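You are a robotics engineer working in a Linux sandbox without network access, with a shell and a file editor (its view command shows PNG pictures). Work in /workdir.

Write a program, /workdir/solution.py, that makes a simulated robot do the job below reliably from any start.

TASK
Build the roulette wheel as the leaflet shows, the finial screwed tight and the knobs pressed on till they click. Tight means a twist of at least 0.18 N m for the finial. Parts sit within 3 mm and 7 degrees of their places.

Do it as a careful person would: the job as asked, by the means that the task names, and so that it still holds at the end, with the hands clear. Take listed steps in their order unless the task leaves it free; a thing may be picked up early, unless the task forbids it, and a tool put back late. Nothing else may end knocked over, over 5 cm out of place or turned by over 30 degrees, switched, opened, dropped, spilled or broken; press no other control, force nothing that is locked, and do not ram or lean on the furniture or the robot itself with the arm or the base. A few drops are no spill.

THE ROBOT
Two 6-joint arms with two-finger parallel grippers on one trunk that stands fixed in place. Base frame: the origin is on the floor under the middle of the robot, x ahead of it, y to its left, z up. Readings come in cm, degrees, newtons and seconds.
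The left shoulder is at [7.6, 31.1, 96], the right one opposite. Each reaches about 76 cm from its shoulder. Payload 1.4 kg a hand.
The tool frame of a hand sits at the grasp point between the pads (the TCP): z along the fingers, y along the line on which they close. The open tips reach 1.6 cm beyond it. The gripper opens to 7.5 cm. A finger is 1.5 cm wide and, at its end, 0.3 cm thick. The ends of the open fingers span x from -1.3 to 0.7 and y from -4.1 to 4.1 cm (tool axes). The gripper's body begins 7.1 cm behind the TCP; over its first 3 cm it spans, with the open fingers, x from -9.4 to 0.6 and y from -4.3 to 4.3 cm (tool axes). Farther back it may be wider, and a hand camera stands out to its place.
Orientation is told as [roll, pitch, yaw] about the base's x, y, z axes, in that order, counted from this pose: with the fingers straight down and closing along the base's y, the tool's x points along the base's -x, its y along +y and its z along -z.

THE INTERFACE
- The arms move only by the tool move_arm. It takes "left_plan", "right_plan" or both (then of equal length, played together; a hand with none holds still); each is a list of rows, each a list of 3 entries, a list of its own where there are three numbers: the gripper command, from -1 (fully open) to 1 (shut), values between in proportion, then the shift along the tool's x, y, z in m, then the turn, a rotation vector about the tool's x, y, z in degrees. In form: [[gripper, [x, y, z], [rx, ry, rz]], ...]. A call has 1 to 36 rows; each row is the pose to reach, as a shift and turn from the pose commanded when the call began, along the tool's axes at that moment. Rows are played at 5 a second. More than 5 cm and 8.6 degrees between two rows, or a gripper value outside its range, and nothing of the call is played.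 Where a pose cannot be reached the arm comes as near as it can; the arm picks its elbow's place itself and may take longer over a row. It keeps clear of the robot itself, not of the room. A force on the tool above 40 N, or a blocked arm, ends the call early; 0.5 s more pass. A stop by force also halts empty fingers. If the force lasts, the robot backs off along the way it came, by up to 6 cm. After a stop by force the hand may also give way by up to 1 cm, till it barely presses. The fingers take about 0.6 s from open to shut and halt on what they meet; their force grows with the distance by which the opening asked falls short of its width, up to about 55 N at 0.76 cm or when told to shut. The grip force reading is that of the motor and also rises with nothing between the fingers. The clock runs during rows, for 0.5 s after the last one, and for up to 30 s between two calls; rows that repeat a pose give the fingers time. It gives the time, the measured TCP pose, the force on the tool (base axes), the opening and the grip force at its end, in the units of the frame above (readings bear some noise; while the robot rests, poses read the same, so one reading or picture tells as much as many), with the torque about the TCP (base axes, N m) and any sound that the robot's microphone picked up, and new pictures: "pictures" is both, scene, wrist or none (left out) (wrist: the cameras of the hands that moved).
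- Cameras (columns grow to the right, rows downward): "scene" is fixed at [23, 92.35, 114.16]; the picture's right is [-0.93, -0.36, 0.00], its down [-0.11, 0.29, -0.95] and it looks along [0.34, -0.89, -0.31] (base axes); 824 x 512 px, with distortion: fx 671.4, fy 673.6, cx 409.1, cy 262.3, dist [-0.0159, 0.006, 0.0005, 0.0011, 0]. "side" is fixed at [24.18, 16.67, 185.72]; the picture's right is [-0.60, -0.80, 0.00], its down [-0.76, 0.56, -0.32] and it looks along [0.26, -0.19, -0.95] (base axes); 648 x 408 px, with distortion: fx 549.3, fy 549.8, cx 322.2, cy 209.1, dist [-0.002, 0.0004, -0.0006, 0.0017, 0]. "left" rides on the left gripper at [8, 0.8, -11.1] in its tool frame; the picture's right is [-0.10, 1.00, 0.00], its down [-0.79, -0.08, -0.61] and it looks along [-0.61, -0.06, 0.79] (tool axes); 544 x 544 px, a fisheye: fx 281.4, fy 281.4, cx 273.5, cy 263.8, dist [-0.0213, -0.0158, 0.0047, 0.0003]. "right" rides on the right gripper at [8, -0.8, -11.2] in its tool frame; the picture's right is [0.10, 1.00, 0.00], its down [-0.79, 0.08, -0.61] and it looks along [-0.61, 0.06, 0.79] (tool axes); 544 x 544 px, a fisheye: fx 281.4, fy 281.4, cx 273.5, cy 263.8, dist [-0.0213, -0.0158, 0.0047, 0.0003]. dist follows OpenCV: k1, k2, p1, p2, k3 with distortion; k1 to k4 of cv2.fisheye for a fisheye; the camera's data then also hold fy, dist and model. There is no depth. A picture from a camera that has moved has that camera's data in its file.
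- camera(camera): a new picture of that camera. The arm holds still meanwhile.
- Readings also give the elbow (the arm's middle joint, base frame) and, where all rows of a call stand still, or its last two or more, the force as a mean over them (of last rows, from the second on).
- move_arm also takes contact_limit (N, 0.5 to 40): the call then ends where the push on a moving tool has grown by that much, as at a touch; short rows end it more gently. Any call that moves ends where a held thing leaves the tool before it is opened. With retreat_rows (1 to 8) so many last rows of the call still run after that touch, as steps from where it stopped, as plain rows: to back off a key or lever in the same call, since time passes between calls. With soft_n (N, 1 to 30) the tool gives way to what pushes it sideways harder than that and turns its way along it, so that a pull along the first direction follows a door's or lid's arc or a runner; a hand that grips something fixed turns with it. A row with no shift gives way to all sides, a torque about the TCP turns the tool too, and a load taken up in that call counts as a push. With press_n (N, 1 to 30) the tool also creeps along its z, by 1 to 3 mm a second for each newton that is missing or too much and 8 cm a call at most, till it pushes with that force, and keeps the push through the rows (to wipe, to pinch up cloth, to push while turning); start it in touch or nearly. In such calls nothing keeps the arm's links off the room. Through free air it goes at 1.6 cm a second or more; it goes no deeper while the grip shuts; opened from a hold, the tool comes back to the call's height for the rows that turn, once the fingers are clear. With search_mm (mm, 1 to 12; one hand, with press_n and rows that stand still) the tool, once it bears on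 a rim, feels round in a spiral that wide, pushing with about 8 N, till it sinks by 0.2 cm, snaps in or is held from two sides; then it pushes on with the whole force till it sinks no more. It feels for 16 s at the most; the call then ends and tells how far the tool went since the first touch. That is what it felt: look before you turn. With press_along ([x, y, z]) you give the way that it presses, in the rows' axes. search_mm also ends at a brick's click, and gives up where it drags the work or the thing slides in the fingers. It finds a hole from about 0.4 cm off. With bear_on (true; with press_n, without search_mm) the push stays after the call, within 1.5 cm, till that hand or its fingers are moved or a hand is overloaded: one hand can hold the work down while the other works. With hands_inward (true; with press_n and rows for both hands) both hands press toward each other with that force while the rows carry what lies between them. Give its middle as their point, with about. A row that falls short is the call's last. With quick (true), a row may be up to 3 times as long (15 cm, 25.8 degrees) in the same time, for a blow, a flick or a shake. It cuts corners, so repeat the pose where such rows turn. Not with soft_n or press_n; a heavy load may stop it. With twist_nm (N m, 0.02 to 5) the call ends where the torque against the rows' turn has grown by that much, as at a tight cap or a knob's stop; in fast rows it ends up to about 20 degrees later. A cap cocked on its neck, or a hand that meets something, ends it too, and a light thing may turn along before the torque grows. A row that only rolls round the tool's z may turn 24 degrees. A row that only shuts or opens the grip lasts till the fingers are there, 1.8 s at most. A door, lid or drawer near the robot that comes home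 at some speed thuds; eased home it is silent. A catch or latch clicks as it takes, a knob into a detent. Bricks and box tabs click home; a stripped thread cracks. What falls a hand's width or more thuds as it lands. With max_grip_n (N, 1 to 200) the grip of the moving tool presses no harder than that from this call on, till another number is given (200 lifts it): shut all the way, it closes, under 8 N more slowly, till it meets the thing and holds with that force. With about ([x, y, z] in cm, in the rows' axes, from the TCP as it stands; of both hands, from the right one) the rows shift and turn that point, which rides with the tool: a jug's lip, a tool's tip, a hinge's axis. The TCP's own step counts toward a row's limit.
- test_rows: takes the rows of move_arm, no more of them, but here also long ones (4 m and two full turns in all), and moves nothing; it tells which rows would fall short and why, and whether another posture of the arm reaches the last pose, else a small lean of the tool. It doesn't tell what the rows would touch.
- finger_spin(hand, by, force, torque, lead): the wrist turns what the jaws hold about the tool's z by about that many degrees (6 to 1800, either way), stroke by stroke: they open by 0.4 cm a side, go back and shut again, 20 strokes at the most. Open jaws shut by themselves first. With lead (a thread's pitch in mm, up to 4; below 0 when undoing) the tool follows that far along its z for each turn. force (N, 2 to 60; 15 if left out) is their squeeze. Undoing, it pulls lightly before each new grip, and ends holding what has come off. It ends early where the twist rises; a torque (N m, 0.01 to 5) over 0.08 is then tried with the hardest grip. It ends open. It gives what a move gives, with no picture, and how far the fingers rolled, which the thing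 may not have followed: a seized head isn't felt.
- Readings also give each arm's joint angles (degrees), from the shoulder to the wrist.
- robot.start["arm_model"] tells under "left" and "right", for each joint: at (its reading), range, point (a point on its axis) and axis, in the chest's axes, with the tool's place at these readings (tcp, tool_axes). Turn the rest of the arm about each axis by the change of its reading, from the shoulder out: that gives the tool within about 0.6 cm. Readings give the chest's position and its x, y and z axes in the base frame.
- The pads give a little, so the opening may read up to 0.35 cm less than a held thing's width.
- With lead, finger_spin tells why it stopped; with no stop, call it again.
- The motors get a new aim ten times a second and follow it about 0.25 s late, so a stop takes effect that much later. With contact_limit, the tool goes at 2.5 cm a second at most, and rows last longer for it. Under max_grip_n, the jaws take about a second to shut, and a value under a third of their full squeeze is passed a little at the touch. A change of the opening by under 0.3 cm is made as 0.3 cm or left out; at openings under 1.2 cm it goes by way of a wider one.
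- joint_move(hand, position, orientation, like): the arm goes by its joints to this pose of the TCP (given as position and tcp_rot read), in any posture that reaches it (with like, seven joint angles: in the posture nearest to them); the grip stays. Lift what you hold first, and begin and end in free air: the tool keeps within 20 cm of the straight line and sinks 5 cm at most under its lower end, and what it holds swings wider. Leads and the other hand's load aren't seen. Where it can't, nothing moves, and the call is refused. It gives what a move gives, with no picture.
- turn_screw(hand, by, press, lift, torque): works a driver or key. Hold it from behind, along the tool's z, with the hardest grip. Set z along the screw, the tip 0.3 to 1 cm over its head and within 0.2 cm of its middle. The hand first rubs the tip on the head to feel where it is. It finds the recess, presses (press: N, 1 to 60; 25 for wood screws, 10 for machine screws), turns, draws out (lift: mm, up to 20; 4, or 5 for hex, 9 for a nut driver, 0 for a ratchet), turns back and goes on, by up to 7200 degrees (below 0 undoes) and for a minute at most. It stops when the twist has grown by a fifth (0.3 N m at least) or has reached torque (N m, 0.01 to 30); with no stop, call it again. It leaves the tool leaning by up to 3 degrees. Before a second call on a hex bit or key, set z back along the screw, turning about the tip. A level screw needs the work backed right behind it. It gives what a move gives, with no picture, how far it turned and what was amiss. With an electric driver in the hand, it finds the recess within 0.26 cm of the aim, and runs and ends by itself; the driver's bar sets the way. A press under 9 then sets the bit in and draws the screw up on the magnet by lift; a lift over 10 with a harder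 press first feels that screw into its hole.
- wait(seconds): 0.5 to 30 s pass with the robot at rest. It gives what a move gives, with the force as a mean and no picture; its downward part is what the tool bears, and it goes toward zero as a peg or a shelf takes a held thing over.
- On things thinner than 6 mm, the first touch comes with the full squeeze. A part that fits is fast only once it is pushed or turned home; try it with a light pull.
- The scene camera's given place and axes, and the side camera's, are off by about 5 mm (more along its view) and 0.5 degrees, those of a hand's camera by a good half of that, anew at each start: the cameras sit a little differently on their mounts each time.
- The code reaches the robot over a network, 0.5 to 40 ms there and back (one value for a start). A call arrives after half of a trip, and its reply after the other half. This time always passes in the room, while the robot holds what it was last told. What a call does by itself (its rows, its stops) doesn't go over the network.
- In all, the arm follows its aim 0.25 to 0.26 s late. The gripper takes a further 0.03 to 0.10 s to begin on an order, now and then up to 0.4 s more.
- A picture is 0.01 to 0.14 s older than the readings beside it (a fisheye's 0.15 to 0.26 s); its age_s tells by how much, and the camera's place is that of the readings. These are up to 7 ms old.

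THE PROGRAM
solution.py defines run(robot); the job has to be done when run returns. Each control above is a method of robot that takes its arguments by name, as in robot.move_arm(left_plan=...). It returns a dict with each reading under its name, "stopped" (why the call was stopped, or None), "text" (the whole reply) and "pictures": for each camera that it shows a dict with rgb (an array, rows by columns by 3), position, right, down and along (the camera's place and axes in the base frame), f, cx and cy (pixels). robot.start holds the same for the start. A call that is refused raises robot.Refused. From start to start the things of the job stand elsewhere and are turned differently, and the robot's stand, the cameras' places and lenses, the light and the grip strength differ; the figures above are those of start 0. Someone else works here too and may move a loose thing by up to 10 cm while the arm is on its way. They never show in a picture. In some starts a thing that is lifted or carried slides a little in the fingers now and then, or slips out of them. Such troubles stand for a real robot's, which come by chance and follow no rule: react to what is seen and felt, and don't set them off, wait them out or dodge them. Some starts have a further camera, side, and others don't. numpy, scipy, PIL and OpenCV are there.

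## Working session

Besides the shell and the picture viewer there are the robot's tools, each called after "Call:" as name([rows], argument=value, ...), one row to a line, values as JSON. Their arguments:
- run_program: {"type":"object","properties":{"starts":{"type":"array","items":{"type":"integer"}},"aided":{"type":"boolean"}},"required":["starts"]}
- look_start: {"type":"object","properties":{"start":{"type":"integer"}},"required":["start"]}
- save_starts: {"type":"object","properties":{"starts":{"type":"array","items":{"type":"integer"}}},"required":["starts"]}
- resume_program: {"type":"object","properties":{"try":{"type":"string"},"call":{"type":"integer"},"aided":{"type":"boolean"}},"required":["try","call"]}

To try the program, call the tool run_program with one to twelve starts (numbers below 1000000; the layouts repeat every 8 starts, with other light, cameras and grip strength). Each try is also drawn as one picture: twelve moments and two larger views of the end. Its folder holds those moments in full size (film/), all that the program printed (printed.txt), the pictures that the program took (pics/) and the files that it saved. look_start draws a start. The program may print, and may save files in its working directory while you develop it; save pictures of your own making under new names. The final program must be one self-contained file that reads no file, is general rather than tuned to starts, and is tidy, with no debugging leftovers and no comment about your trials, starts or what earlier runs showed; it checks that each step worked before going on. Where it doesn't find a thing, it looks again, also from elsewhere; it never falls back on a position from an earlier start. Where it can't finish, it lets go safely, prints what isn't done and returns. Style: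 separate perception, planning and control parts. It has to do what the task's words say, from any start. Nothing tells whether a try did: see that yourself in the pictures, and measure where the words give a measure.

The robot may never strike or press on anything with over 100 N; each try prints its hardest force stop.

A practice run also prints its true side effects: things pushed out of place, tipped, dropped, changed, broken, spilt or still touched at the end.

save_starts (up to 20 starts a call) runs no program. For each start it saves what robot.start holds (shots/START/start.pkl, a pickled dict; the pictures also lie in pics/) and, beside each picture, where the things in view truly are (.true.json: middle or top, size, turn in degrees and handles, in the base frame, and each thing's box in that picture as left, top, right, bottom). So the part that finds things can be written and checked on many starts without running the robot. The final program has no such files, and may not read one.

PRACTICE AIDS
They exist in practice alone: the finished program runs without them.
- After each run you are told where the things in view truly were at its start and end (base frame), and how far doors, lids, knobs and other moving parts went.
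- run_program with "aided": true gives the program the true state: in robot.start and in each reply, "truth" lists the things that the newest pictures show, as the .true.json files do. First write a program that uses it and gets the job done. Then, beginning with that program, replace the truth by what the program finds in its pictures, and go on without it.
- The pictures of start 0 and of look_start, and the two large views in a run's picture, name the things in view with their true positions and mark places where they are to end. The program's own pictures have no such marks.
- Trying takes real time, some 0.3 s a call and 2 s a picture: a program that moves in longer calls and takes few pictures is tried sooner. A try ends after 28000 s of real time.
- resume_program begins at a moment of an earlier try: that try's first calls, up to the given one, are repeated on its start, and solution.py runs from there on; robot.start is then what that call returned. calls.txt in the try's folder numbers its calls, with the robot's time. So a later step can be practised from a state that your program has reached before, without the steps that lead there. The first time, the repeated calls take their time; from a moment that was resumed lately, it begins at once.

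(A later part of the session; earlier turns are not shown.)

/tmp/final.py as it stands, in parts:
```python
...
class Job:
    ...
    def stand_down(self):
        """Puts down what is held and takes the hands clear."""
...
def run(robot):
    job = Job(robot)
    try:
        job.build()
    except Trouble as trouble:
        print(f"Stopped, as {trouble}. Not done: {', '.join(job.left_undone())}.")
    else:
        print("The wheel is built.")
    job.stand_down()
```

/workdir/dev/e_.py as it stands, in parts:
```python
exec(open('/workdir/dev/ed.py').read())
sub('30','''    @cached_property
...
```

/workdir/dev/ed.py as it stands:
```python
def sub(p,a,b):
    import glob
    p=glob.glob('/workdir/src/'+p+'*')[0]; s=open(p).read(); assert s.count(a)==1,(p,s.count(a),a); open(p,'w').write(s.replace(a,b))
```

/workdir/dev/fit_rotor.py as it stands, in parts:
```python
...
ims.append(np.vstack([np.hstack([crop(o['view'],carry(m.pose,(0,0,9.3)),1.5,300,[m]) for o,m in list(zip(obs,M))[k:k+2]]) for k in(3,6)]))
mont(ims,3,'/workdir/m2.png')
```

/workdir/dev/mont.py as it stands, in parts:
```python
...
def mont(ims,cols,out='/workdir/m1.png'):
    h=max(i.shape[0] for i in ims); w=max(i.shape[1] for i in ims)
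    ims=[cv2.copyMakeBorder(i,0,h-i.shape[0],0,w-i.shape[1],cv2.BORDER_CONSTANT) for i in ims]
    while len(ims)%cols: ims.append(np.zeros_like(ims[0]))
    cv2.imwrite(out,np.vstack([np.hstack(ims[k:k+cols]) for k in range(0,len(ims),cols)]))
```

```bash
sleep 420; pgrep -fa dry.py; tail -n +19 /tmp/dry0.txt | cut -c1-330
```

```text
275 (40, 4, 22, '') ok | shifts 1 downs 0 worst 8.9 calls 426 35s []
275 (40, 30, 22, '') ok | shifts 0 downs 0 worst 2.5 calls 406 20s []
279 (47, -20, 22, '') ok | shifts 1 downs 0 worst 3.5 calls 415 26s []
273 (47, 4, 22, '') ok | shifts 1 downs 0 worst 2.6 calls 434 33s []
275 (47, 30, 22, '') ok | shifts 1 downs 0 worst 5.1 calls 416 19s []
278 (54, -20, 22, '') ok | shifts 1 downs 1 worst 4.7 calls 430 16s []
279 (54, 4, 22, '') ok | shifts 1 downs 0 worst 6.7 calls 440 27s []
273 (54, 30, 22, '') ok | shifts 2 downs 0 worst 6.5 calls 426 19s []
278 (60, 4, 22, '') ok | shifts 7 downs 0 worst 6.5 calls 504 30s []
279 (40, -20, -22, '') FAILED SEEK deflector left ['deflector', 'deflector', 12] | shifts 0 downs 0 worst 2.6 calls 99 4s ['the deflector is where no arm can take it from make_room <fetch <advance <build', 'SEEK deflector find <recover <build', 'SEEK deflector find <<lambda> <fetch <advance <build']
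277 (40, 4, -22, '') FAILED SEEK deflector left ['deflector', 'deflector', 12] | shifts 1 downs 0 worst 4.6 calls 116 8s ['the deflector is where no arm can take it from make_room <fetch <advance <build', 'SEEK deflector find <recover <build', 'SEEK deflector find <<lambda> <fetch <advance <build']
277 (40, 30, -22, '') FAILED SEEK deflector left ['deflector', 'bearing', 11] | shifts 0 downs 0 worst 10.0 calls 118 6s ['the deflector is where no arm can take it from make_room <fetch <advance <build', 'SEEK deflector find <recover <build', 'SEEK deflector find <<lambda> <fetch <advance <build']
277 (47, -20, -22, '') FAILED SEEK cross left ['cross', 'finial', 7] | shifts 0 downs 0 worst 1.5 calls 176 5s ['the cross is where no arm can take it from make_room <fetch <advance <build', 'SEEK cross find <recover <build', 'SEEK cross find <<lambda> <fetch <advance <build']
279 (47, 4, -22, '') ok | shifts 0 downs 0 worst 4.6 calls 418 29s []
279 (47, 30, -22, '') ok | shifts 1 downs 2 worst 5.8 calls 442 20s []
278 (54, 4, -22, '') ok | shifts 1 downs 1 worst 7.4 calls 453 33s []
```

```bash
cd /workdir/dev; export OMP_NUM_THREADS=1 OPENBLAS_NUM_THREADS=1; (python dry.py one 275 33 4 0 > /tmp/a.txt; python dry.py one 274 60 -30 0 | tail -22 >> /tmp/a.txt) & python dry.py one 274 33 -10 0 | cut -c1-150; python dry.py one 277 40 4 -22 | cut -c1-150;  python dry.py one 277 47 -20 -22 | cut -c1-150 | tail -5; wait; cut -c1-150 /tmp/a.txt
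```

```text
274 (33.0, -10.0, 0.0, '') FAILED SEEK deflector left ['deflector', 'deflector', 13] | shifts 1 downs 0 worst 5.8 calls 97 11s ['the deflector is wher
PLAN deflector right 1.2 lean 10 yaws -100 -47 [ 23.99 -45.06] [25.44 -2.01 77.36]
PLAN deflector right 0.8 lean 10 yaws -100 88 [ 24.82 -40.54] [ 44.   -10.3   77.36]
PLAN deflector right 1.1 lean 10 yaws -100 -47 [ 25.66 -36.01] [ 40.56 -17.99  77.36]
PLAN deflector right 1.0 lean 10 yaws 80 -2 [ 26.49 -31.49] [33.3   1.   77.36]
shift left 67.50 -1 [ 0.  0.  0.  0.  0. 60.]
PLAN deflector left 5.8 lean 40 yaws -100 -77 [ 21.57 -30.58] [ 35.56 -20.7   77.36]
TROUBLE the deflector is where no arm can take it from make_room <fetch <advance <build
TROUBLE SEEK deflector find <recover <build
TROUBLE the deflector is where no arm can take it from make_room <fetch <advance <build
TROUBLE SEEK deflector find <recover <build
TROUBLE the deflector is where no arm can take it from make_room <fetch <advance <build
TROUBLE SEEK deflector find <recover <build
TROUBLE SEEK deflector find <<lambda> <fetch <advance <build
277 (40.0, 4.0, -22.0, '') FAILED SEEK deflector left ['deflector', 'deflector', 12] | shifts 1 downs 0 worst 4.6 calls 116 9s ['the deflector is wher
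PLAN deflector left 4.4 lean 25 yaws -125 -111 [ 26.87 -18.49] [50.27  0.07 77.73]
PLAN deflector right 2.5 lean 30 yaws 55 24 [ 29.48 -14.7 ] [50.04  8.49 77.73]
PLAN deflector right 3.7 lean 15 yaws 55 -246 [ 25.36 -11.86] [35.51 14.04 77.73]
PLAN deflector left 4.3 lean 35 yaws -125 -111 [ 24.26 -22.28] [29.73  7.93 77.73]
PLAN deflector right 2.2 lean 0 yaws 55 -246 [ 22.75 -15.65] [44.49 -6.04 77.73]
shift right 225.00 1 [-1. -1.  0.  0.  0. 60.]
PLAN deflector right 4.6 lean -15 yaws 55 84 [ 21.66 -26.07] [37.86 -7.94 77.73]
TROUBLE the deflector is where no arm can take it from make_room <fetch <advance <build
TROUBLE SEEK deflector find <recover <build
TROUBLE the deflector is where no arm can take it from make_room <fetch <advance <build
TROUBLE SEEK deflector find <recover <build
TROUBLE SEEK deflector find <<lambda> <fetch <advance <build
TROUBLE SEEK deflector find <<lambda> <fetch <advance <build
TROUBLE SEEK deflector find <<lambda> <fetch <advance <build
TROUBLE SEEK cross find <<lambda> <fetch <advance <build
TROUBLE SEEK cross find <<lambda> <fetch <advance <build
TROUBLE SEEK cross find <<lambda> <fetch <advance <build
TROUBLE SEEK cross find <<lambda> <fetch <advance <build
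TROUBLE SEEK cross find <<lambda> <fetch <advance <build
275 (33.0, 4.0, 0.0, '') FAILED the deflector is where no arm can take it from left ['deflector', 'deflector', 14] | shifts 10 downs 0 worst 4.3 calls
PLAN deflector right 2.0 lean 20 yaws -265 0 [ 25.2  -17.04] [32.95 15.   77.48]
PLAN deflector left 2.6 lean 20 yaws -85 -45 [ 25.61 -21.62] [25.19 11.74 77.48]
PLAN deflector left 3.0 lean 30 yaws -85 -135 [ 26.03 -26.21] [25.26 -3.81 77.48]
PLAN deflector left 4.3 lean 40 yaws -85 -45 [ 26.44 -30.79] [40.81 -3.74 77.48]
shift right 300.00 1 [  2.  -3.   0.   0.   0. -60.]
TROUBLE the deflector is where no arm can take it from make_room <fetch <advance <build
TROUBLE SEEK deflector find <recover <build
TROUBLE the deflector is where no arm can take it from make_room <fetch <advance <build
TROUBLE SEEK deflector find <recover <build
TROUBLE the deflector is where no arm can take it from make_room <fetch <advance <build
TROUBLE SEEK deflector find <recover <build
shift right 277.50 1 [  1.   1.   0.   0.   0. -15.]
shift right 262.50 1 [-1. -1.  0.  0.  0. 15.]
shift right 277.50 1 [  1.   1.   0.   0.   0. -15.]
shift right 262.50 1 [-1. -1.  0.  0.  0. 15.]
shift right 277.50 1 [  1.   1.   0.   0.   0. -15.]
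shift right 262.50 1 [-1. -1.  0.  0.  0. 15.]
shift right 277.50 1 [  1.   1.   0.   0.   0. -15.]
shift right 262.50 1 [-1. -1.  0.  0.  0. 15.]
shift right 277.50 1 [  1.   1.   0.   0.   0. -15.]
TROUBLE the deflector is where no arm can take it from make_room <fetch <advance <build
PLAN deflector right 1.1 lean 10 yaws -100 -92 [ 47.74 -55.11] [ 49.   -29.7   77.36]
PLAN deflector right 1.7 lean 25 yaws -100 -2 [ 46.07 -64.15] [ 60.3  -19.    77.36]
PLAN deflector right 0.7 lean 10 yaws -100 43 [ 48.57 -50.58] [ 52.01 -37.56  77.36]
PLAN deflector right 2.4 lean 20 yaws -100 -47 [ 53.49 -51.49] [ 52.44 -22.01  77.36]
shift right 180.00 -1 [ -7.  -1.   0.   0.   0. -60.]
PLAN deflector right 3.9 lean 25 yaws -100 -107 [ 52.66 -56.01] [ 49.86 -41.54  77.36]
PLAN deflector right 4.4 lean 35 yaws -100 28 [ 51.82 -60.54] [ 58.24 -40.67  77.36]
shift right 240.00 1 [  0.   0.   0.   0.   0. -60.]
shift right 225.00 1 [  0.   0.   0.   0.   0. -30.]
PLAN deflector right 6.5 lean 40 yaws -100 -107 [ 50.99 -65.06] [ 49.86 -41.54  77.36]
PLAN bearing right 0.0 lean 10 yaws 32 -1 [43.65 -6.73] [ 53.   -31.    75.36]
PLAN rotor right 6.7 lean 53 yaws -25 -1 [ 67.82 -59.07] [ 53.   -31.    76.36]
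PLAN turret right 0.7 lean 20 yaws 25 -1 [54.12 -7.19] [ 53.   -31.    80.76]
PLAN cross right 6.3 lean 50 yaws 27 -1 [69.53 -6.44] [ 53.   -31.    84.16]
PLAN finial right 0.1 lean 10 yaws 39 -1 [44.38  1.63] [ 53.   -31.    86.06]
TROUBLE the other hand cannot hold the rotor tighten <f <screw <advance <build
TROUBLE the other hand cannot hold the rotor tighten <f <screw <advance <build
TROUBLE the other hand cannot hold the rotor tighten <f <screw <advance <build
TROUBLE the other hand cannot hold the rotor tighten <f <screw <advance <build
TROUBLE the other hand cannot hold the rotor tighten <f <screw <advance <build
TROUBLE the other hand cannot hold the rotor tighten <f <screw <advance <build
TROUBLE the other hand cannot hold the rotor tighten <f <screw <advance <build
```

```bash
cd /workdir; python - <<'EOF'
exec(open('/workdir/dev/ed.py').read())
sub('90','''        print("The wheel is built.")
    job.stand_down()''','''        print("The wheel is built.")
    finally:
        job.stand_down()''')
EOF
python dev/final.py solution.py; python -m py_compile solution.py && wc solution.py; grep -n "start\b\|trial\|debug\|practice" solution.py | grep -i "#\|\"\"\"" ; tail -20 solution.py
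```

```text
long lines: 0 of 3143
unused: []
unused in edges {'eye'}
unused in edges {'eye'}
  3143  18531 153765 solution.py
1559:    """Poses from start to end round an arm's base; a load that is upright at both ends stays so."""
1580:    """Poses from start to end with all joints turning evenly."""
                    self.cell.park(arm)
                except Trouble:
                    with suppress(Trouble):
                        self.back_off()

    def left_undone(self):
        undone = [kind.name for kind in self.world.still_to_fit()]
        return undone + ["tightening the finial"] * (not self.world.finial_tight)


def run(robot):
    job = Job(robot)
    try:
        job.build()
    except Trouble as trouble:
        print(f"Stopped, as {trouble}. Not done: {', '.join(job.left_undone())}.")
    else:
        print("The wheel is built.")
    finally:
        job.stand_down()
```

Call:
run_program(starts=[280,281,282,283,284,285,286,287])

```text
start 280: the program ran to its end; ended at 1990 s after 856 calls; force stops 0; side effects: none; picture: runs/065_start280/film.png
truly, at the start (base frame, cm): roulette bowl middle [59.9, 4.3, 76.8], turned -91.0 degrees; ball bearing middle [49.1, 28.5, 74.5], turned -85.0 degrees; roulette rotor middle [67.3, -22.5, 79.0], turned -92.0 degrees; turret middle [42.5, 28.5, 75.7], turned -119.0 degrees; handle cross middle [65.0, 27.5, 74.7], turned -45.0 degrees; ball deflector middle [48.8, -19.2, 76.0], turned -89.0 degrees; ball deflector middle [48.9, -23.8, 76.0], turned -89.0 degrees; ball deflector middle [48.9, -28.4, 76.0], turned -89.0 degrees; ball deflector middle [49.0, -33.0, 76.0], turned -89.0 degrees; ball deflector middle [53.8, -19.2, 76.0], turned -89.0 degrees; ball deflector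 middle [53.9, -23.8, 76.0], turned -89.0 degrees; ball deflector middle [53.9, -28.4, 76.0], turned -89.0 degrees; ball deflector middle [54.0, -33.0, 76.0], turned -89.0 degrees; finial middle [46.6, 34.2, 75.7], turned -92.0 degrees; handle knob middle [55.1, 36.3, 74.9], turned -79.0 degrees; handle knob middle [56.8, 44.1, 74.9], turned -95.0 degrees
truly, at the end (base frame, cm): roulette bowl middle [50.5, 6.4, 76.8], turned 115.0 degrees; ball bearing middle [50.5, 6.4, 75.5], turned 9.0 degrees; roulette rotor middle [50.6, 6.4, 81.0], turned -103.0 degrees; turret middle [50.6, 6.5, 82.1], turned 172.0 degrees; handle cross middle [50.6, 6.5, 84.5], turned -118.0 degrees; ball deflector middle [45.9, 16.6, 78.0], turned 25.0 degrees; ball deflector middle [60.7, 11.1, 78.0], turned -65.0 degrees; ball deflector middle [46.7, -4.1, 78.0], turned -109.0 degrees; ball deflector middle [55.2, -3.7, 78.0], turned -154.0 degrees; ball deflector middle [54.4, 16.9, 78.0], turned 70.0 degrees; ball deflector middle [40.4, 1.7, 78.0], turned -66.0 degrees; ball deflector middle [40.0, 10.3, 78.0], turned 160.0 degrees; ball deflector middle [61.0, 2.6, 78.0], turned 159.0 degrees; finial middle [50.6, 6.4, 86.7], turned 172.0 degrees; handle knob middle [54.7, 4.4, 85.3], turned 12.0 degrees; handle knob middle [52.8, 10.6, 85.3], turned 116.0 degrees
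The wheel is built.

start 281: the program ran to its end; ended at 1725 s after 755 calls; force stops 0; side effects: none; picture: runs/065_start281/film.png
truly, at the start (base frame, cm): roulette bowl middle [47.4, 4.2, 76.8], turned -45.0 degrees; ball bearing middle [17.7, 12.0, 74.5], turned -66.0 degrees; roulette rotor middle [71.6, -11.0, 79.0], turned -41.0 degrees; turret middle [27.6, 14.7, 75.7], turned -43.0 degrees; handle cross middle [33.5, 22.9, 74.7], turned -23.0 degrees; ball deflector middle [53.6, -22.8, 76.0], turned -48.0 degrees; ball deflector middle [56.7, -26.2, 76.0], turned -48.0 degrees; ball deflector middle [59.8, -29.6, 76.0], turned -48.0 degrees; ball deflector middle [62.8, -33.0, 76.0], turned -48.0 degrees; ball deflector middle [57.3, -19.4, 76.0], turned -48.0 degrees; ball deflector middle [60.4, -22.9, 76.0], turned -48.0 degrees; ball deflector middle [63.5, -26.3, 76.0], turned -48.0 degrees; ball deflector middle [66.6, -29.7, 76.0], turned -48.0 degrees; finial middle [23.7, 7.0, 75.7], turned -18.0 degrees; handle knob middle [17.4, 20.2, 74.9], turned -43.0 degrees; handle knob middle [20.9, 18.1, 74.9], turned -16.0 degrees
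truly, at the end (base frame, cm): roulette bowl middle [41.2, -3.7, 76.8], turned 65.0 degrees; ball bearing middle [41.2, -3.7, 75.5], turned 127.0 degrees; roulette rotor middle [41.2, -3.7, 81.0], turned 147.0 degrees; turret middle [41.1, -3.8, 82.1], turned 97.0 degrees; handle cross middle [41.1, -3.7, 84.5], turned 77.0 degrees; ball deflector middle [51.3, -8.4, 78.0], turned 65.0 degrees; ball deflector middle [36.5, -13.8, 78.0], turned 154.0 degrees; ball deflector middle [46.0, 6.4, 78.0], turned 155.0 degrees; ball deflector middle [30.7, -7.5, 78.0], turned 20.0 degrees; ball deflector middle [51.7, 0.1, 78.0], turned -161.0 degrees; ball deflector middle [45.0, -14.2, 78.0], turned 110.0 degrees; ball deflector middle [31.1, 1.1, 78.0], turned 66.0 degrees; ball deflector middle [37.4, 6.8, 78.0], turned 109.0 degrees; finial middle [41.2, -3.7, 86.7], turned 132.0 degrees; handle knob middle [45.6, -4.8, 85.3], turned -30.0 degrees; handle knob middle [40.1, -8.2, 85.3], turned 25.0 degrees
The wheel is built.

start 282: the program ran to its end; ended at 1451 s after 661 calls; force stops 0; side effects: none; picture: runs/065_start282/film.png
truly, at the start (base frame, cm): roulette bowl middle [34.1, -30.6, 76.8], turned -91.0 degrees; ball bearing middle [17.6, -7.4, 74.5], turned -86.0 degrees; roulette rotor middle [42.3, -59.8, 79.0], turned -89.0 degrees; turret middle [28.1, -7.8, 75.7], turned -94.0 degrees; handle cross middle [43.6, -6.9, 74.7], turned -18.0 degrees; ball deflector middle [22.8, -51.2, 76.0], turned -100.0 degrees; ball deflector middle [22.0, -55.7, 76.0], turned -100.0 degrees; ball deflector middle [21.2, -60.3, 76.0], turned -100.0 degrees; ball deflector middle [20.4, -64.8, 76.0], turned -100.0 degrees; ball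 deflector middle [27.7, -52.1, 76.0], turned -100.0 degrees; ball deflector middle [26.9, -56.6, 76.0], turned -100.0 degrees; ball deflector middle [26.1, -61.1, 76.0], turned -100.0 degrees; ball deflector middle [25.3, -65.7, 76.0], turned -100.0 degrees; finial middle [18.2, 0.9, 75.7], turned -86.0 degrees; handle knob middle [26.8, -12.2, 74.9], turned -75.0 degrees; handle knob middle [40.9, 8.2, 74.9], turned -94.0 degrees
truly, at the end (base frame, cm): roulette bowl middle [34.2, -30.6, 76.8], turned -91.0 degrees; roulette rotor middle [34.2, -30.6, 81.0], turned 126.0 degrees; turret middle [34.1, -30.6, 82.1], turned 36.0 degrees; handle cross middle [34.1, -30.6, 84.5], turned 129.0 degrees; ball deflector middle [41.9, -38.6, 78.0], turned -46.0 degrees; ball deflector middle [26.4, -22.6, 78.0], turned -46.0 degrees; ball deflector middle [45.3, -30.8, 78.0], turned -91.0 degrees; ball deflector middle [23.0, -30.4, 78.0], turned 89.0 degrees; ball deflector middle [34.4, -19.5, 78.0], turned -1.0 degrees; ball deflector middle [33.9, -41.8, 78.0], turned -1.0 degrees; ball deflector middle [42.2, -22.9, 78.0], turned 44.0 degrees; ball deflector middle [26.1, -38.3, 78.0], turned 44.0 degrees; finial middle [34.2, -30.6, 86.7], turned 75.0 degrees; handle knob middle [37.7, -27.7, 85.3], turned -127.0 degrees; handle knob middle [37.0, -34.2, 85.3], turned -149.0 degrees; handle knob middle [30.5, -33.5, 85.3], turned -130.0 degrees
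The wheel is built.

start 283: the program ran to its end; ended at 1370 s after 653 calls; force stops 0; side effects: none; picture: runs/065_start283/film.png
truly, at the start (base frame, cm): roulette bowl middle [32.9, -30.8, 76.8], turned -89.0 degrees; ball bearing middle [22.3, -5.6, 74.5], turned -118.0 degrees; roulette rotor middle [42.8, -61.1, 79.0], turned -94.0 degrees; turret middle [29.3, -6.4, 75.7], turned -73.0 degrees; handle cross middle [42.5, -4.9, 74.7], turned -10.0 degrees; ball deflector middle [20.3, -52.5, 76.0], turned -84.0 degrees; ball deflector middle [20.7, -57.1, 76.0], turned -84.0 degrees; ball deflector middle [21.2, -61.7, 76.0], turned -84.0 degrees; ball deflector middle [21.6, -66.3, 76.0], turned -84.0 degrees; ball deflector middle [25.3, -52.0, 76.0], turned -84.0 degrees; ball deflector middle [25.7, -56.6, 76.0], turned -84.0 degrees; ball deflector middle [26.2, -61.2, 76.0], turned -84.0 degrees; ball deflector middle [26.6, -65.8, 76.0], turned -84.0 degrees; finial middle [21.7, 2.2, 75.7], turned -79.0 degrees; handle knob middle [33.5, -3.7, 74.9], turned -86.0 degrees; handle knob middle [40.5, 9.4, 74.9], turned -102.0 degrees
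truly, at the end (base frame, cm): roulette bowl middle [33.2, -30.2, 76.8], turned -131.0 degrees; ball bearing middle [33.2, -30.2, 75.5], turned -79.0 degrees; roulette rotor middle [33.1, -30.2, 81.0], turned 113.0 degrees; turret middle [33.1, -30.2, 82.1], turned 49.0 degrees; handle cross middle [33.1, -30.2, 84.5], turned 120.0 degrees; ball deflector middle [34.0, -41.3, 78.0], turned -86.0 degrees; ball deflector middle [22.1, -31.0, 78.0], turned 4.0 degrees; ball deflector middle [32.4, -19.1, 78.0], turned -86.0 degrees; ball deflector middle [41.6, -37.5, 78.0], turned -131.0 degrees; ball deflector middle [24.8, -22.9, 78.0], turned 49.0 degrees; ball deflector middle [40.4, -21.7, 78.0], turned -41.0 degrees; ball deflector middle [25.9, -38.6, 78.0], turned -41.0 degrees; ball deflector middle [44.3, -29.3, 78.0], turned 4.0 degrees; finial middle [33.1, -30.2, 86.7], turned 36.0 degrees; handle knob middle [29.1, -32.5, 85.3], turned -135.0 degrees; handle knob middle [35.4, -34.2, 85.3], turned -157.0 degrees
The wheel is built.

start 284: the program ran to its end; ended at 1854 s after 797 calls; force stops 0; side effects: none; picture: runs/065_start284/film.png
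truly, at the start (base frame, cm): roulette bowl middle [45.7, 2.4, 76.8], turned -46.0 degrees; ball bearing middle [22.5, 9.0, 74.5], turned -54.0 degrees; roulette rotor middle [72.7, -15.3, 79.0], turned -39.0 degrees; turret middle [26.4, 15.0, 75.7], turned -63.0 degrees; handle cross middle [33.6, 23.0, 74.7], turned 0.0 degrees; ball deflector middle [50.3, -26.1, 76.0], turned -41.0 degrees; ball deflector middle [53.8, -29.1, 76.0], turned -41.0 degrees; ball deflector middle [57.3, -32.1, 76.0], turned -41.0 degrees; ball deflector middle [60.7, -35.1, 76.0], turned -41.0 degrees; ball deflector middle [53.6, -22.3, 76.0], turned -41.0 degrees; ball deflector middle [57.0, -25.3, 76.0], turned -41.0 degrees; ball deflector middle [60.5, -28.3, 76.0], turned -41.0 degrees; ball deflector middle [64.0, -31.3, 76.0], turned -41.0 degrees; finial middle [18.4, 5.9, 75.7], turned -54.0 degrees; handle knob middle [18.1, 15.0, 74.9], turned -52.0 degrees; handle knob middle [24.1, 35.5, 74.9], turned -17.0 degrees
truly, at the end (base frame, cm): roulette bowl middle [42.4, -3.8, 76.8], turned 10.0 degrees; ball bearing middle [42.4, -3.7, 75.5], turned 146.0 degrees; roulette rotor middle [42.4, -3.8, 81.0], turned 113.0 degrees; turret middle [42.3, -3.7, 82.1], turned 26.0 degrees; handle cross middle [42.3, -3.8, 84.5], turned 37.0 degrees; ball deflector middle [51.5, -10.2, 78.0], turned 145.0 degrees; ball deflector middle [44.3, -14.8, 78.0], turned 9.0 degrees; ball deflector middle [33.3, 2.6, 78.0], turned 145.0 degrees; ball deflector middle [48.8, 5.3, 78.0], turned 54.0 degrees; ball deflector middle [35.9, -12.9, 78.0], turned 55.0 degrees; ball deflector middle [53.4, -1.9, 78.0], turned 99.0 degrees; ball deflector middle [31.4, -5.7, 78.0], turned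 100.0 degrees; ball deflector middle [40.5, 7.2, 78.0], turned 9.0 degrees; finial middle [42.4, -3.8, 86.7], turned 121.0 degrees; handle knob middle [38.6, -6.6, 85.3], turned 31.0 degrees; handle knob middle [46.0, -1.0, 85.3], turned 48.0 degrees
The wheel is built.

start 285: the program ran to its end; ended at 1534 s after 703 calls; force stops 0; side effects: none; picture: runs/065_start285/film.png
truly, at the start (base frame, cm): roulette bowl middle [32.8, -30.3, 76.8], turned -91.0 degrees; ball bearing middle [24.6, -5.4, 74.5], turned -119.0 degrees; roulette rotor middle [43.0, -58.8, 79.0], turned -90.0 degrees; turret middle [29.2, -11.8, 75.7], turned -83.0 degrees; handle cross middle [45.7, -6.5, 74.7], turned -51.0 degrees; ball deflector middle [24.5, -50.3, 76.0], turned -104.0 degrees; ball deflector middle [23.3, -54.7, 76.0], turned -104.0 degrees; ball deflector middle [22.2, -59.2, 76.0], turned -104.0 degrees; ball deflector middle [21.0, -63.6, 76.0], turned -104.0 degrees; ball deflector middle [29.3, -51.5, 76.0], turned -104.0 degrees; ball deflector middle [28.2, -56.0, 76.0], turned -104.0 degrees; ball deflector middle [27.0, -60.4, 76.0], turned -104.0 degrees; ball deflector middle [25.9, -64.9, 76.0], turned -104.0 degrees; finial middle [19.9, -11.7, 75.7], turned -106.0 degrees; handle knob middle [30.9, -2.9, 74.9], turned -66.0 degrees; handle knob middle [17.0, -5.1, 74.9], turned -126.0 degrees
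truly, at the end (base frame, cm): roulette bowl middle [32.6, -32.0, 76.8], turned -147.0 degrees; ball bearing middle [32.6, -32.0, 75.5], turned -81.0 degrees; roulette rotor middle [32.6, -32.0, 81.0], turned 108.0 degrees; turret middle [32.6, -31.9, 82.1], turned 39.0 degrees; handle cross middle [32.5, -32.0, 84.5], turned 113.0 degrees; ball deflector middle [23.2, -38.1, 78.0], turned -57.0 degrees; ball deflector middle [30.3, -42.9, 78.0], turned -102.0 degrees; ball deflector middle [34.9, -21.1, 78.0], turned -102.0 degrees; ball deflector middle [38.6, -41.4, 78.0], turned 33.0 degrees; ball deflector middle [26.5, -22.7, 78.0], turned 33.0 degrees; ball deflector middle [41.9, -25.9, 78.0], turned -57.0 degrees; ball deflector middle [43.5, -34.3, 78.0], turned -11.0 degrees; ball deflector middle [21.7, -29.7, 78.0], turned -12.0 degrees; finial middle [32.6, -32.0, 86.7], turned 41.0 degrees; handle knob middle [28.3, -33.8, 85.3], turned -129.0 degrees; handle knob middle [34.3, -36.2, 85.3], turned 168.0 degrees
The wheel is built.

start 286: the program ran to its end; ended at 1897 s after 806 calls; force stops 0; side effects: none; picture: runs/065_start286/film.png
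truly, at the start (base frame, cm): roulette bowl middle [47.5, 4.5, 76.8], turned -43.0 degrees; ball bearing middle [22.4, 11.8, 74.5], turned -20.0 degrees; roulette rotor middle [71.6, -14.8, 79.0], turned -51.0 degrees; turret middle [27.0, 14.7, 75.7], turned -44.0 degrees; handle cross middle [34.8, 28.4, 74.7], turned 2.0 degrees; ball deflector middle [51.2, -22.8, 76.0], turned -54.0 degrees; ball deflector middle [53.9, -26.5, 76.0], turned -54.0 degrees; ball deflector middle [56.7, -30.2, 76.0], turned -54.0 degrees; ball deflector middle [59.4, -33.9, 76.0], turned -54.0 degrees; ball deflector middle [55.2, -19.9, 76.0], turned -54.0 degrees; ball deflector middle [58.0, -23.6, 76.0], turned -54.0 degrees; ball deflector middle [60.7, -27.3, 76.0], turned -54.0 degrees; ball deflector middle [63.4, -31.0, 76.0], turned -54.0 degrees; finial middle [20.5, 2.8, 75.7], turned -9.0 degrees; handle knob middle [18.2, 20.9, 74.9], turned -31.0 degrees; handle knob middle [19.8, 16.8, 74.9], turned -56.0 degrees
truly, at the end (base frame, cm): roulette bowl middle [44.0, -4.6, 76.8], turned 10.0 degrees; ball bearing middle [44.0, -4.6, 75.5], turned -154.0 degrees; roulette rotor middle [44.0, -4.6, 81.0], turned 94.0 degrees; turret middle [44.0, -4.6, 82.1], turned 49.0 degrees; handle cross middle [43.9, -4.6, 84.5], turned 125.0 degrees; ball deflector middle [53.2, -11.0, 78.0], turned 145.0 degrees; ball deflector middle [45.9, -15.6, 78.0], turned 10.0 degrees; ball deflector middle [33.1, -6.6, 78.0], turned 99.0 degrees; ball deflector middle [55.0, -2.7, 78.0], turned 100.0 degrees; ball deflector middle [37.6, -13.8, 78.0], turned 55.0 degrees; ball deflector middle [50.4, 4.5, 78.0], turned 55.0 degrees; ball deflector middle [34.9, 1.8, 78.0],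 turned -37.0 degrees; ball deflector middle [42.1, 6.4, 78.0], turned 10.0 degrees; finial middle [44.0, -4.6, 86.7], turned 17.0 degrees; handle knob middle [46.5, -8.4, 85.3], turned -15.0 degrees; handle knob middle [40.1, -7.2, 85.3], turned -11.0 degrees
The wheel is built.

start 287: the program ran to its end; ended at 1425 s after 664 calls; force stops 0; side effects: none; picture: runs/065_start287/film.png
truly, at the start (base frame, cm): roulette bowl middle [33.8, -30.9, 76.8], turned -92.0 degrees; ball bearing middle [18.9, -9.2, 74.5], turned -76.0 degrees; roulette rotor middle [43.0, -59.0, 79.0], turned -83.0 degrees; turret middle [29.5, -7.8, 75.7], turned -116.0 degrees; handle cross middle [40.0, -7.5, 74.7], turned -45.0 degrees; ball deflector middle [19.8, -52.5, 76.0], turned -80.0 degrees; ball deflector middle [20.6, -57.0, 76.0], turned -80.0 degrees; ball deflector middle [21.4, -61.5, 76.0], turned -80.0 degrees; ball deflector middle [22.2, -66.0, 76.0], turned -80.0 degrees; ball deflector middle [24.8, -51.6, 76.0], turned -80.0 degrees; ball deflector middle [25.6, -56.1, 76.0], turned -80.0 degrees; ball deflector middle [26.4, -60.7, 76.0], turned -80.0 degrees; ball deflector middle [27.1, -65.2, 76.0], turned -80.0 degrees; finial middle [18.4, -1.0, 75.7], turned -115.0 degrees; handle knob middle [26.7, -3.2, 74.9], turned -78.0 degrees; handle knob middle [32.1, 7.7, 74.9], turned -60.0 degrees
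truly, at the end (base frame, cm): roulette bowl middle [33.2, -31.7, 76.8], turned -130.0 degrees; roulette rotor middle [33.3, -31.7, 81.0], turned 113.0 degrees; turret middle [33.3, -31.7, 82.1], turned -4.0 degrees; handle cross middle [33.2, -31.7, 84.5], turned 110.0 degrees; ball deflector middle [24.7, -24.5, 78.0], turned 49.0 degrees; ball deflector middle [32.3, -20.6, 78.0], turned -85.0 degrees; ball deflector middle [22.1, -32.6, 78.0], turned 4.0 degrees; ball deflector middle [41.7, -39.0, 78.0], turned -130.0 degrees; ball deflector middle [40.4, -23.2, 78.0], turned -40.0 degrees; ball deflector middle [26.0, -40.2, 78.0], turned -41.0 degrees; ball deflector middle [44.3, -30.8, 78.0], turned 5.0 degrees; ball deflector middle [34.1, -42.8, 78.0], turned -85.0 degrees; finial middle [33.3, -31.7, 86.7], turned 10.0 degrees; handle knob middle [28.9, -33.2, 85.3], turned -154.0 degrees; handle knob middle [31.7, -27.4, 85.3], turned -110.0 degrees; handle knob middle [34.7, -36.0, 85.3], turned -154.0 degrees
The wheel is built.
```

```bash
cd /workdir; ls runs | tail -12; ls runs/065_start280; wc -l solution.py; for d in runs/065_start*; do echo $d; cat $d/printed.txt | tail -5; tail -1 $d/calls.txt | cut -c1-200; done
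```

```text
064_start276
064_start277
064_start278
064_start279
065_start280
065_start281
065_start282
065_start283
065_start284
065_start285
065_start286
065_start287
calls.txt
film
film.png
pics
printed.txt
solution.py
3143 solution.py
runs/065_start280
The wheel is built.
856 1990.4 s move_arm
runs/065_start281
The wheel is built.
755 1725.0 s move_arm
runs/065_start282
The wheel is built.
661 1451.1 s move_arm
runs/065_start283
The wheel is built.
653 1369.8 s move_arm
runs/065_start284
The wheel is built.
797 1854.2 s move_arm
runs/065_start285
The wheel is built.
703 1534.1 s move_arm
runs/065_start286
The wheel is built.
806 1897.5 s move_arm
runs/065_start287
The wheel is built.
664 1424.7 s move_arm
```

```bash
cd /workdir; ls runs/065_start280/film; head -30 runs/065_start280/calls.txt; awk '{print $4}' runs/065_start28*/calls.txt | sort | uniq -c; cat dev/mont.py
```

```text
00_0s.png
01_45s.png
02_110s.png
03_191s.png
04_300s.png
05_477s.png
06_664s.png
07_872s.png
08_1076s.png
09_1326s.png
10_1639s.png
11_1990s.png
1 2.4 s move_arm
2 4.8 s move_arm
3 6.0 s move_arm
4 8.9 s move_arm
5 8.9 s camera
6 11.2 s move_arm
7 14.3 s move_arm
8 14.3 s camera
9 16.2 s move_arm
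10 19.3 s move_arm
11 19.3 s camera
12 21.8 s move_arm
13 25.1 s move_arm
14 25.1 s camera
15 27.0 s move_arm
16 30.1 s move_arm
17 30.1 s camera
18 33.5 s move_arm
19 34.7 s move_arm
20 37.6 s move_arm
21 37.7 s camera
22 40.0 s move_arm
23 43.1 s move_arm
24 43.1 s camera
25 45.0 s move_arm
26 48.1 s move_arm
27 48.1 s camera
28 50.6 s move_arm
29 54.6 s move_arm
30 54.6 s camera
   1315 camera
   4580 move_arm
import cv2,numpy as np,sys
def mont(ims,cols,out='/workdir/m1.png'):
    h=max(i.shape[0] for i in ims); w=max(i.shape[1] for i in ims)
    ims=[cv2.copyMakeBorder(i,0,h-i.shape[0],0,w-i.shape[1],cv2.BORDER_CONSTANT) for i in ims]
    while len(ims)%cols: ims.append(np.zeros_like(ims[0]))
    cv2.imwrite(out,np.vstack([np.hstack(ims[k:k+cols]) for k in range(0,len(ims),cols)]))
```

View /workdir/runs/065_start280/film.png

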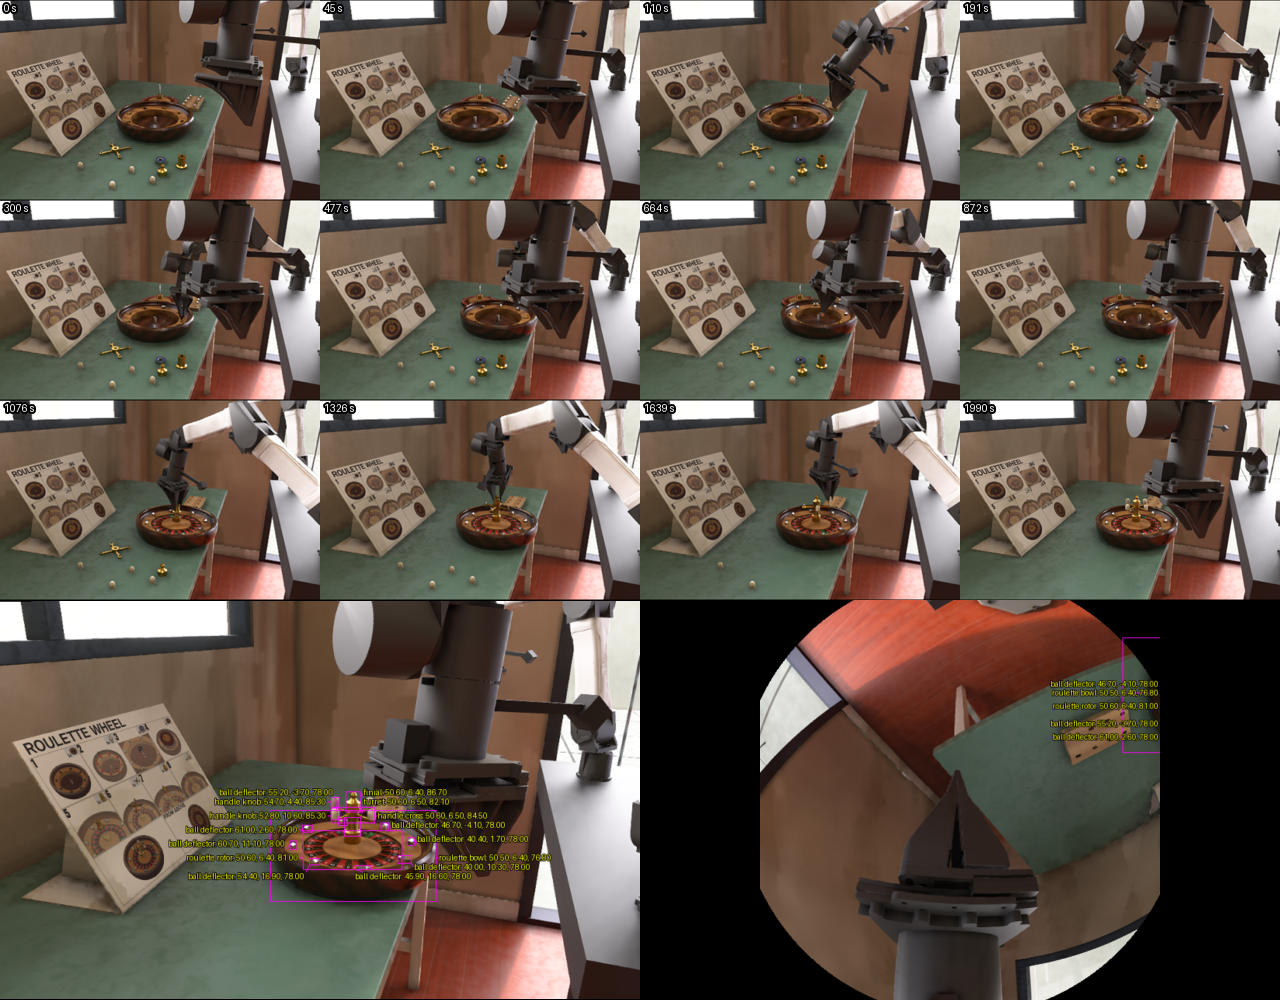

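```bash
cd /workdir; cat > dev/ends.py <<'EOF'
import sys,glob,cv2,numpy as np
sys.path.insert(0,'/workdir/dev')
from mont import mont
ims=[]
for d in sorted(glob.glob('/workdir/runs/%s_start*'%sys.argv[1])):
    f=sorted(glob.glob(d+'/film/*.png'))[-1]
    im=cv2.imread(f)
    cv2.putText(im,d[-8:],(5,20),0,0.7,(0,255,255),2)
    ims.append(im)
print(ims[0].shape)
mont(ims[:4],2,'/workdir/m1.png'); mont(ims[4:],2,'/workdir/m2.png')
EOF
python dev/ends.py 065; ls runs/065_start280/pics | tail -5
```

```text
(400, 640, 3)
901_left.png
904_left.json
904_left.png
908_left.json
908_left.png
```

View /workdir/m1.png

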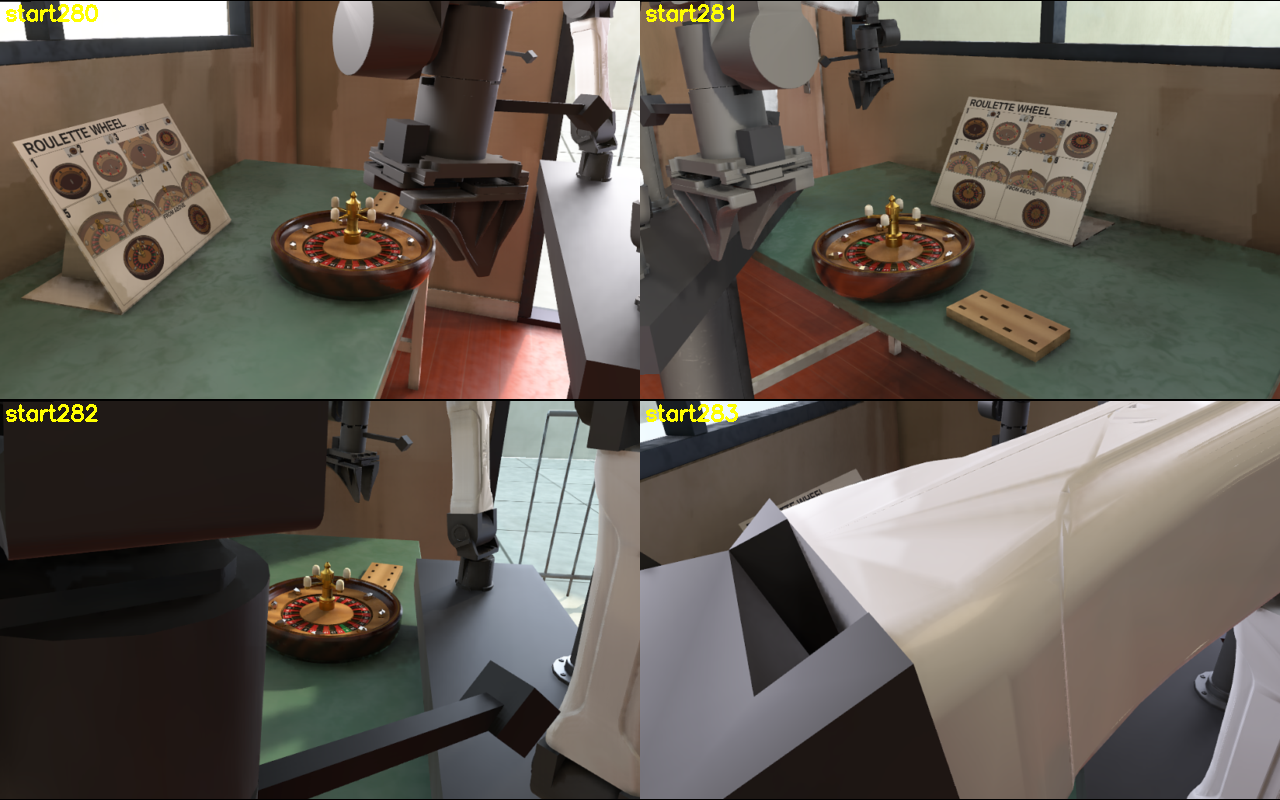

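View /workdir/m2.png

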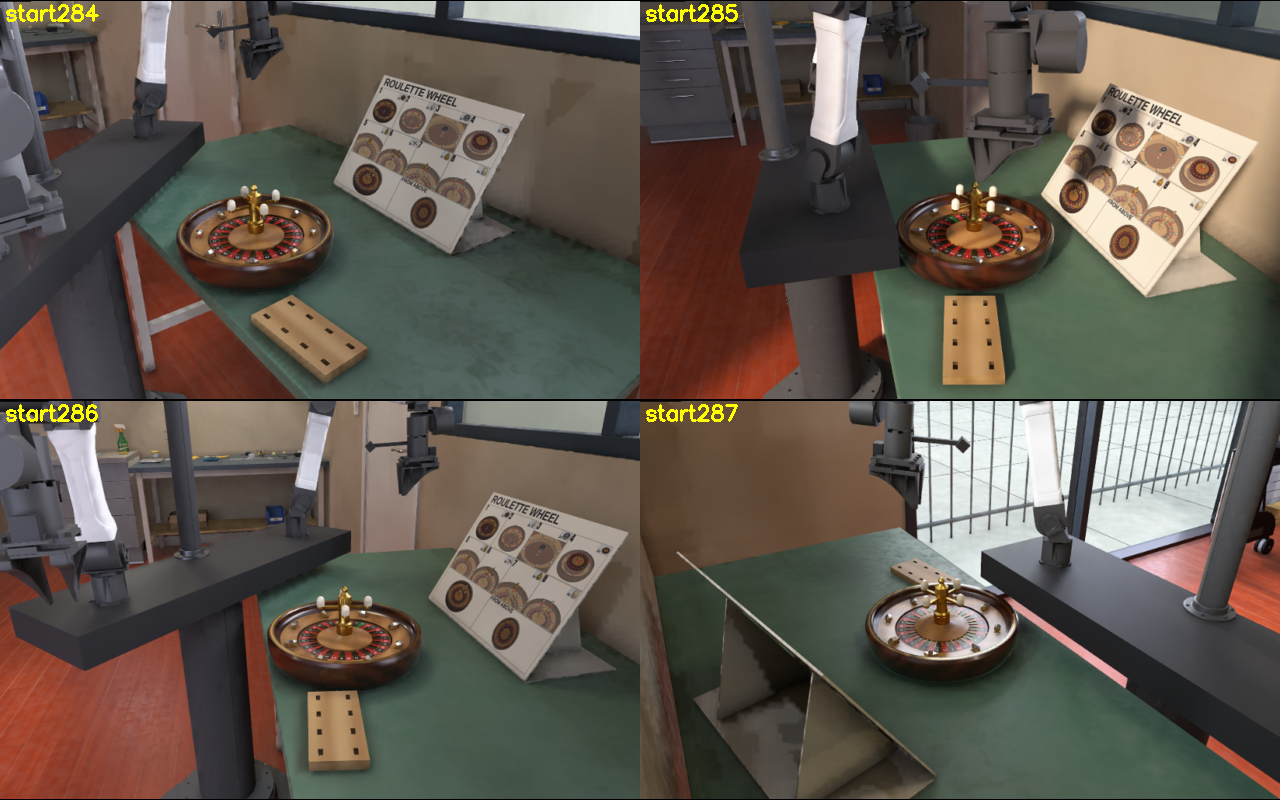

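```bash
cd /workdir; cat > dev/lastpics.py <<'EOF'
import sys,glob,cv2,numpy as np,os
sys.path.insert(0,'/workdir/dev')
from mont import mont
ims=[]
n=int(os.environ.get('N',3))
for s in sys.argv[2:]:
    fs=sorted(glob.glob('/workdir/runs/%s_start%s/pics/*.png'%(sys.argv[1],s)),key=lambda f:int(os.path.basename(f).split('_')[0]))[-n:]
    for f in fs:
        im=cv2.resize(cv2.imread(f),(480,480))
        cv2.putText(im,s+' '+os.path.basename(f),(5,20),0,0.7,(0,255,255),2)
        ims.append(im)
mont(ims,n,'/workdir/m1.png')
EOF
python dev/lastpics.py 065 281 283 286
```

```text
(no output)
```

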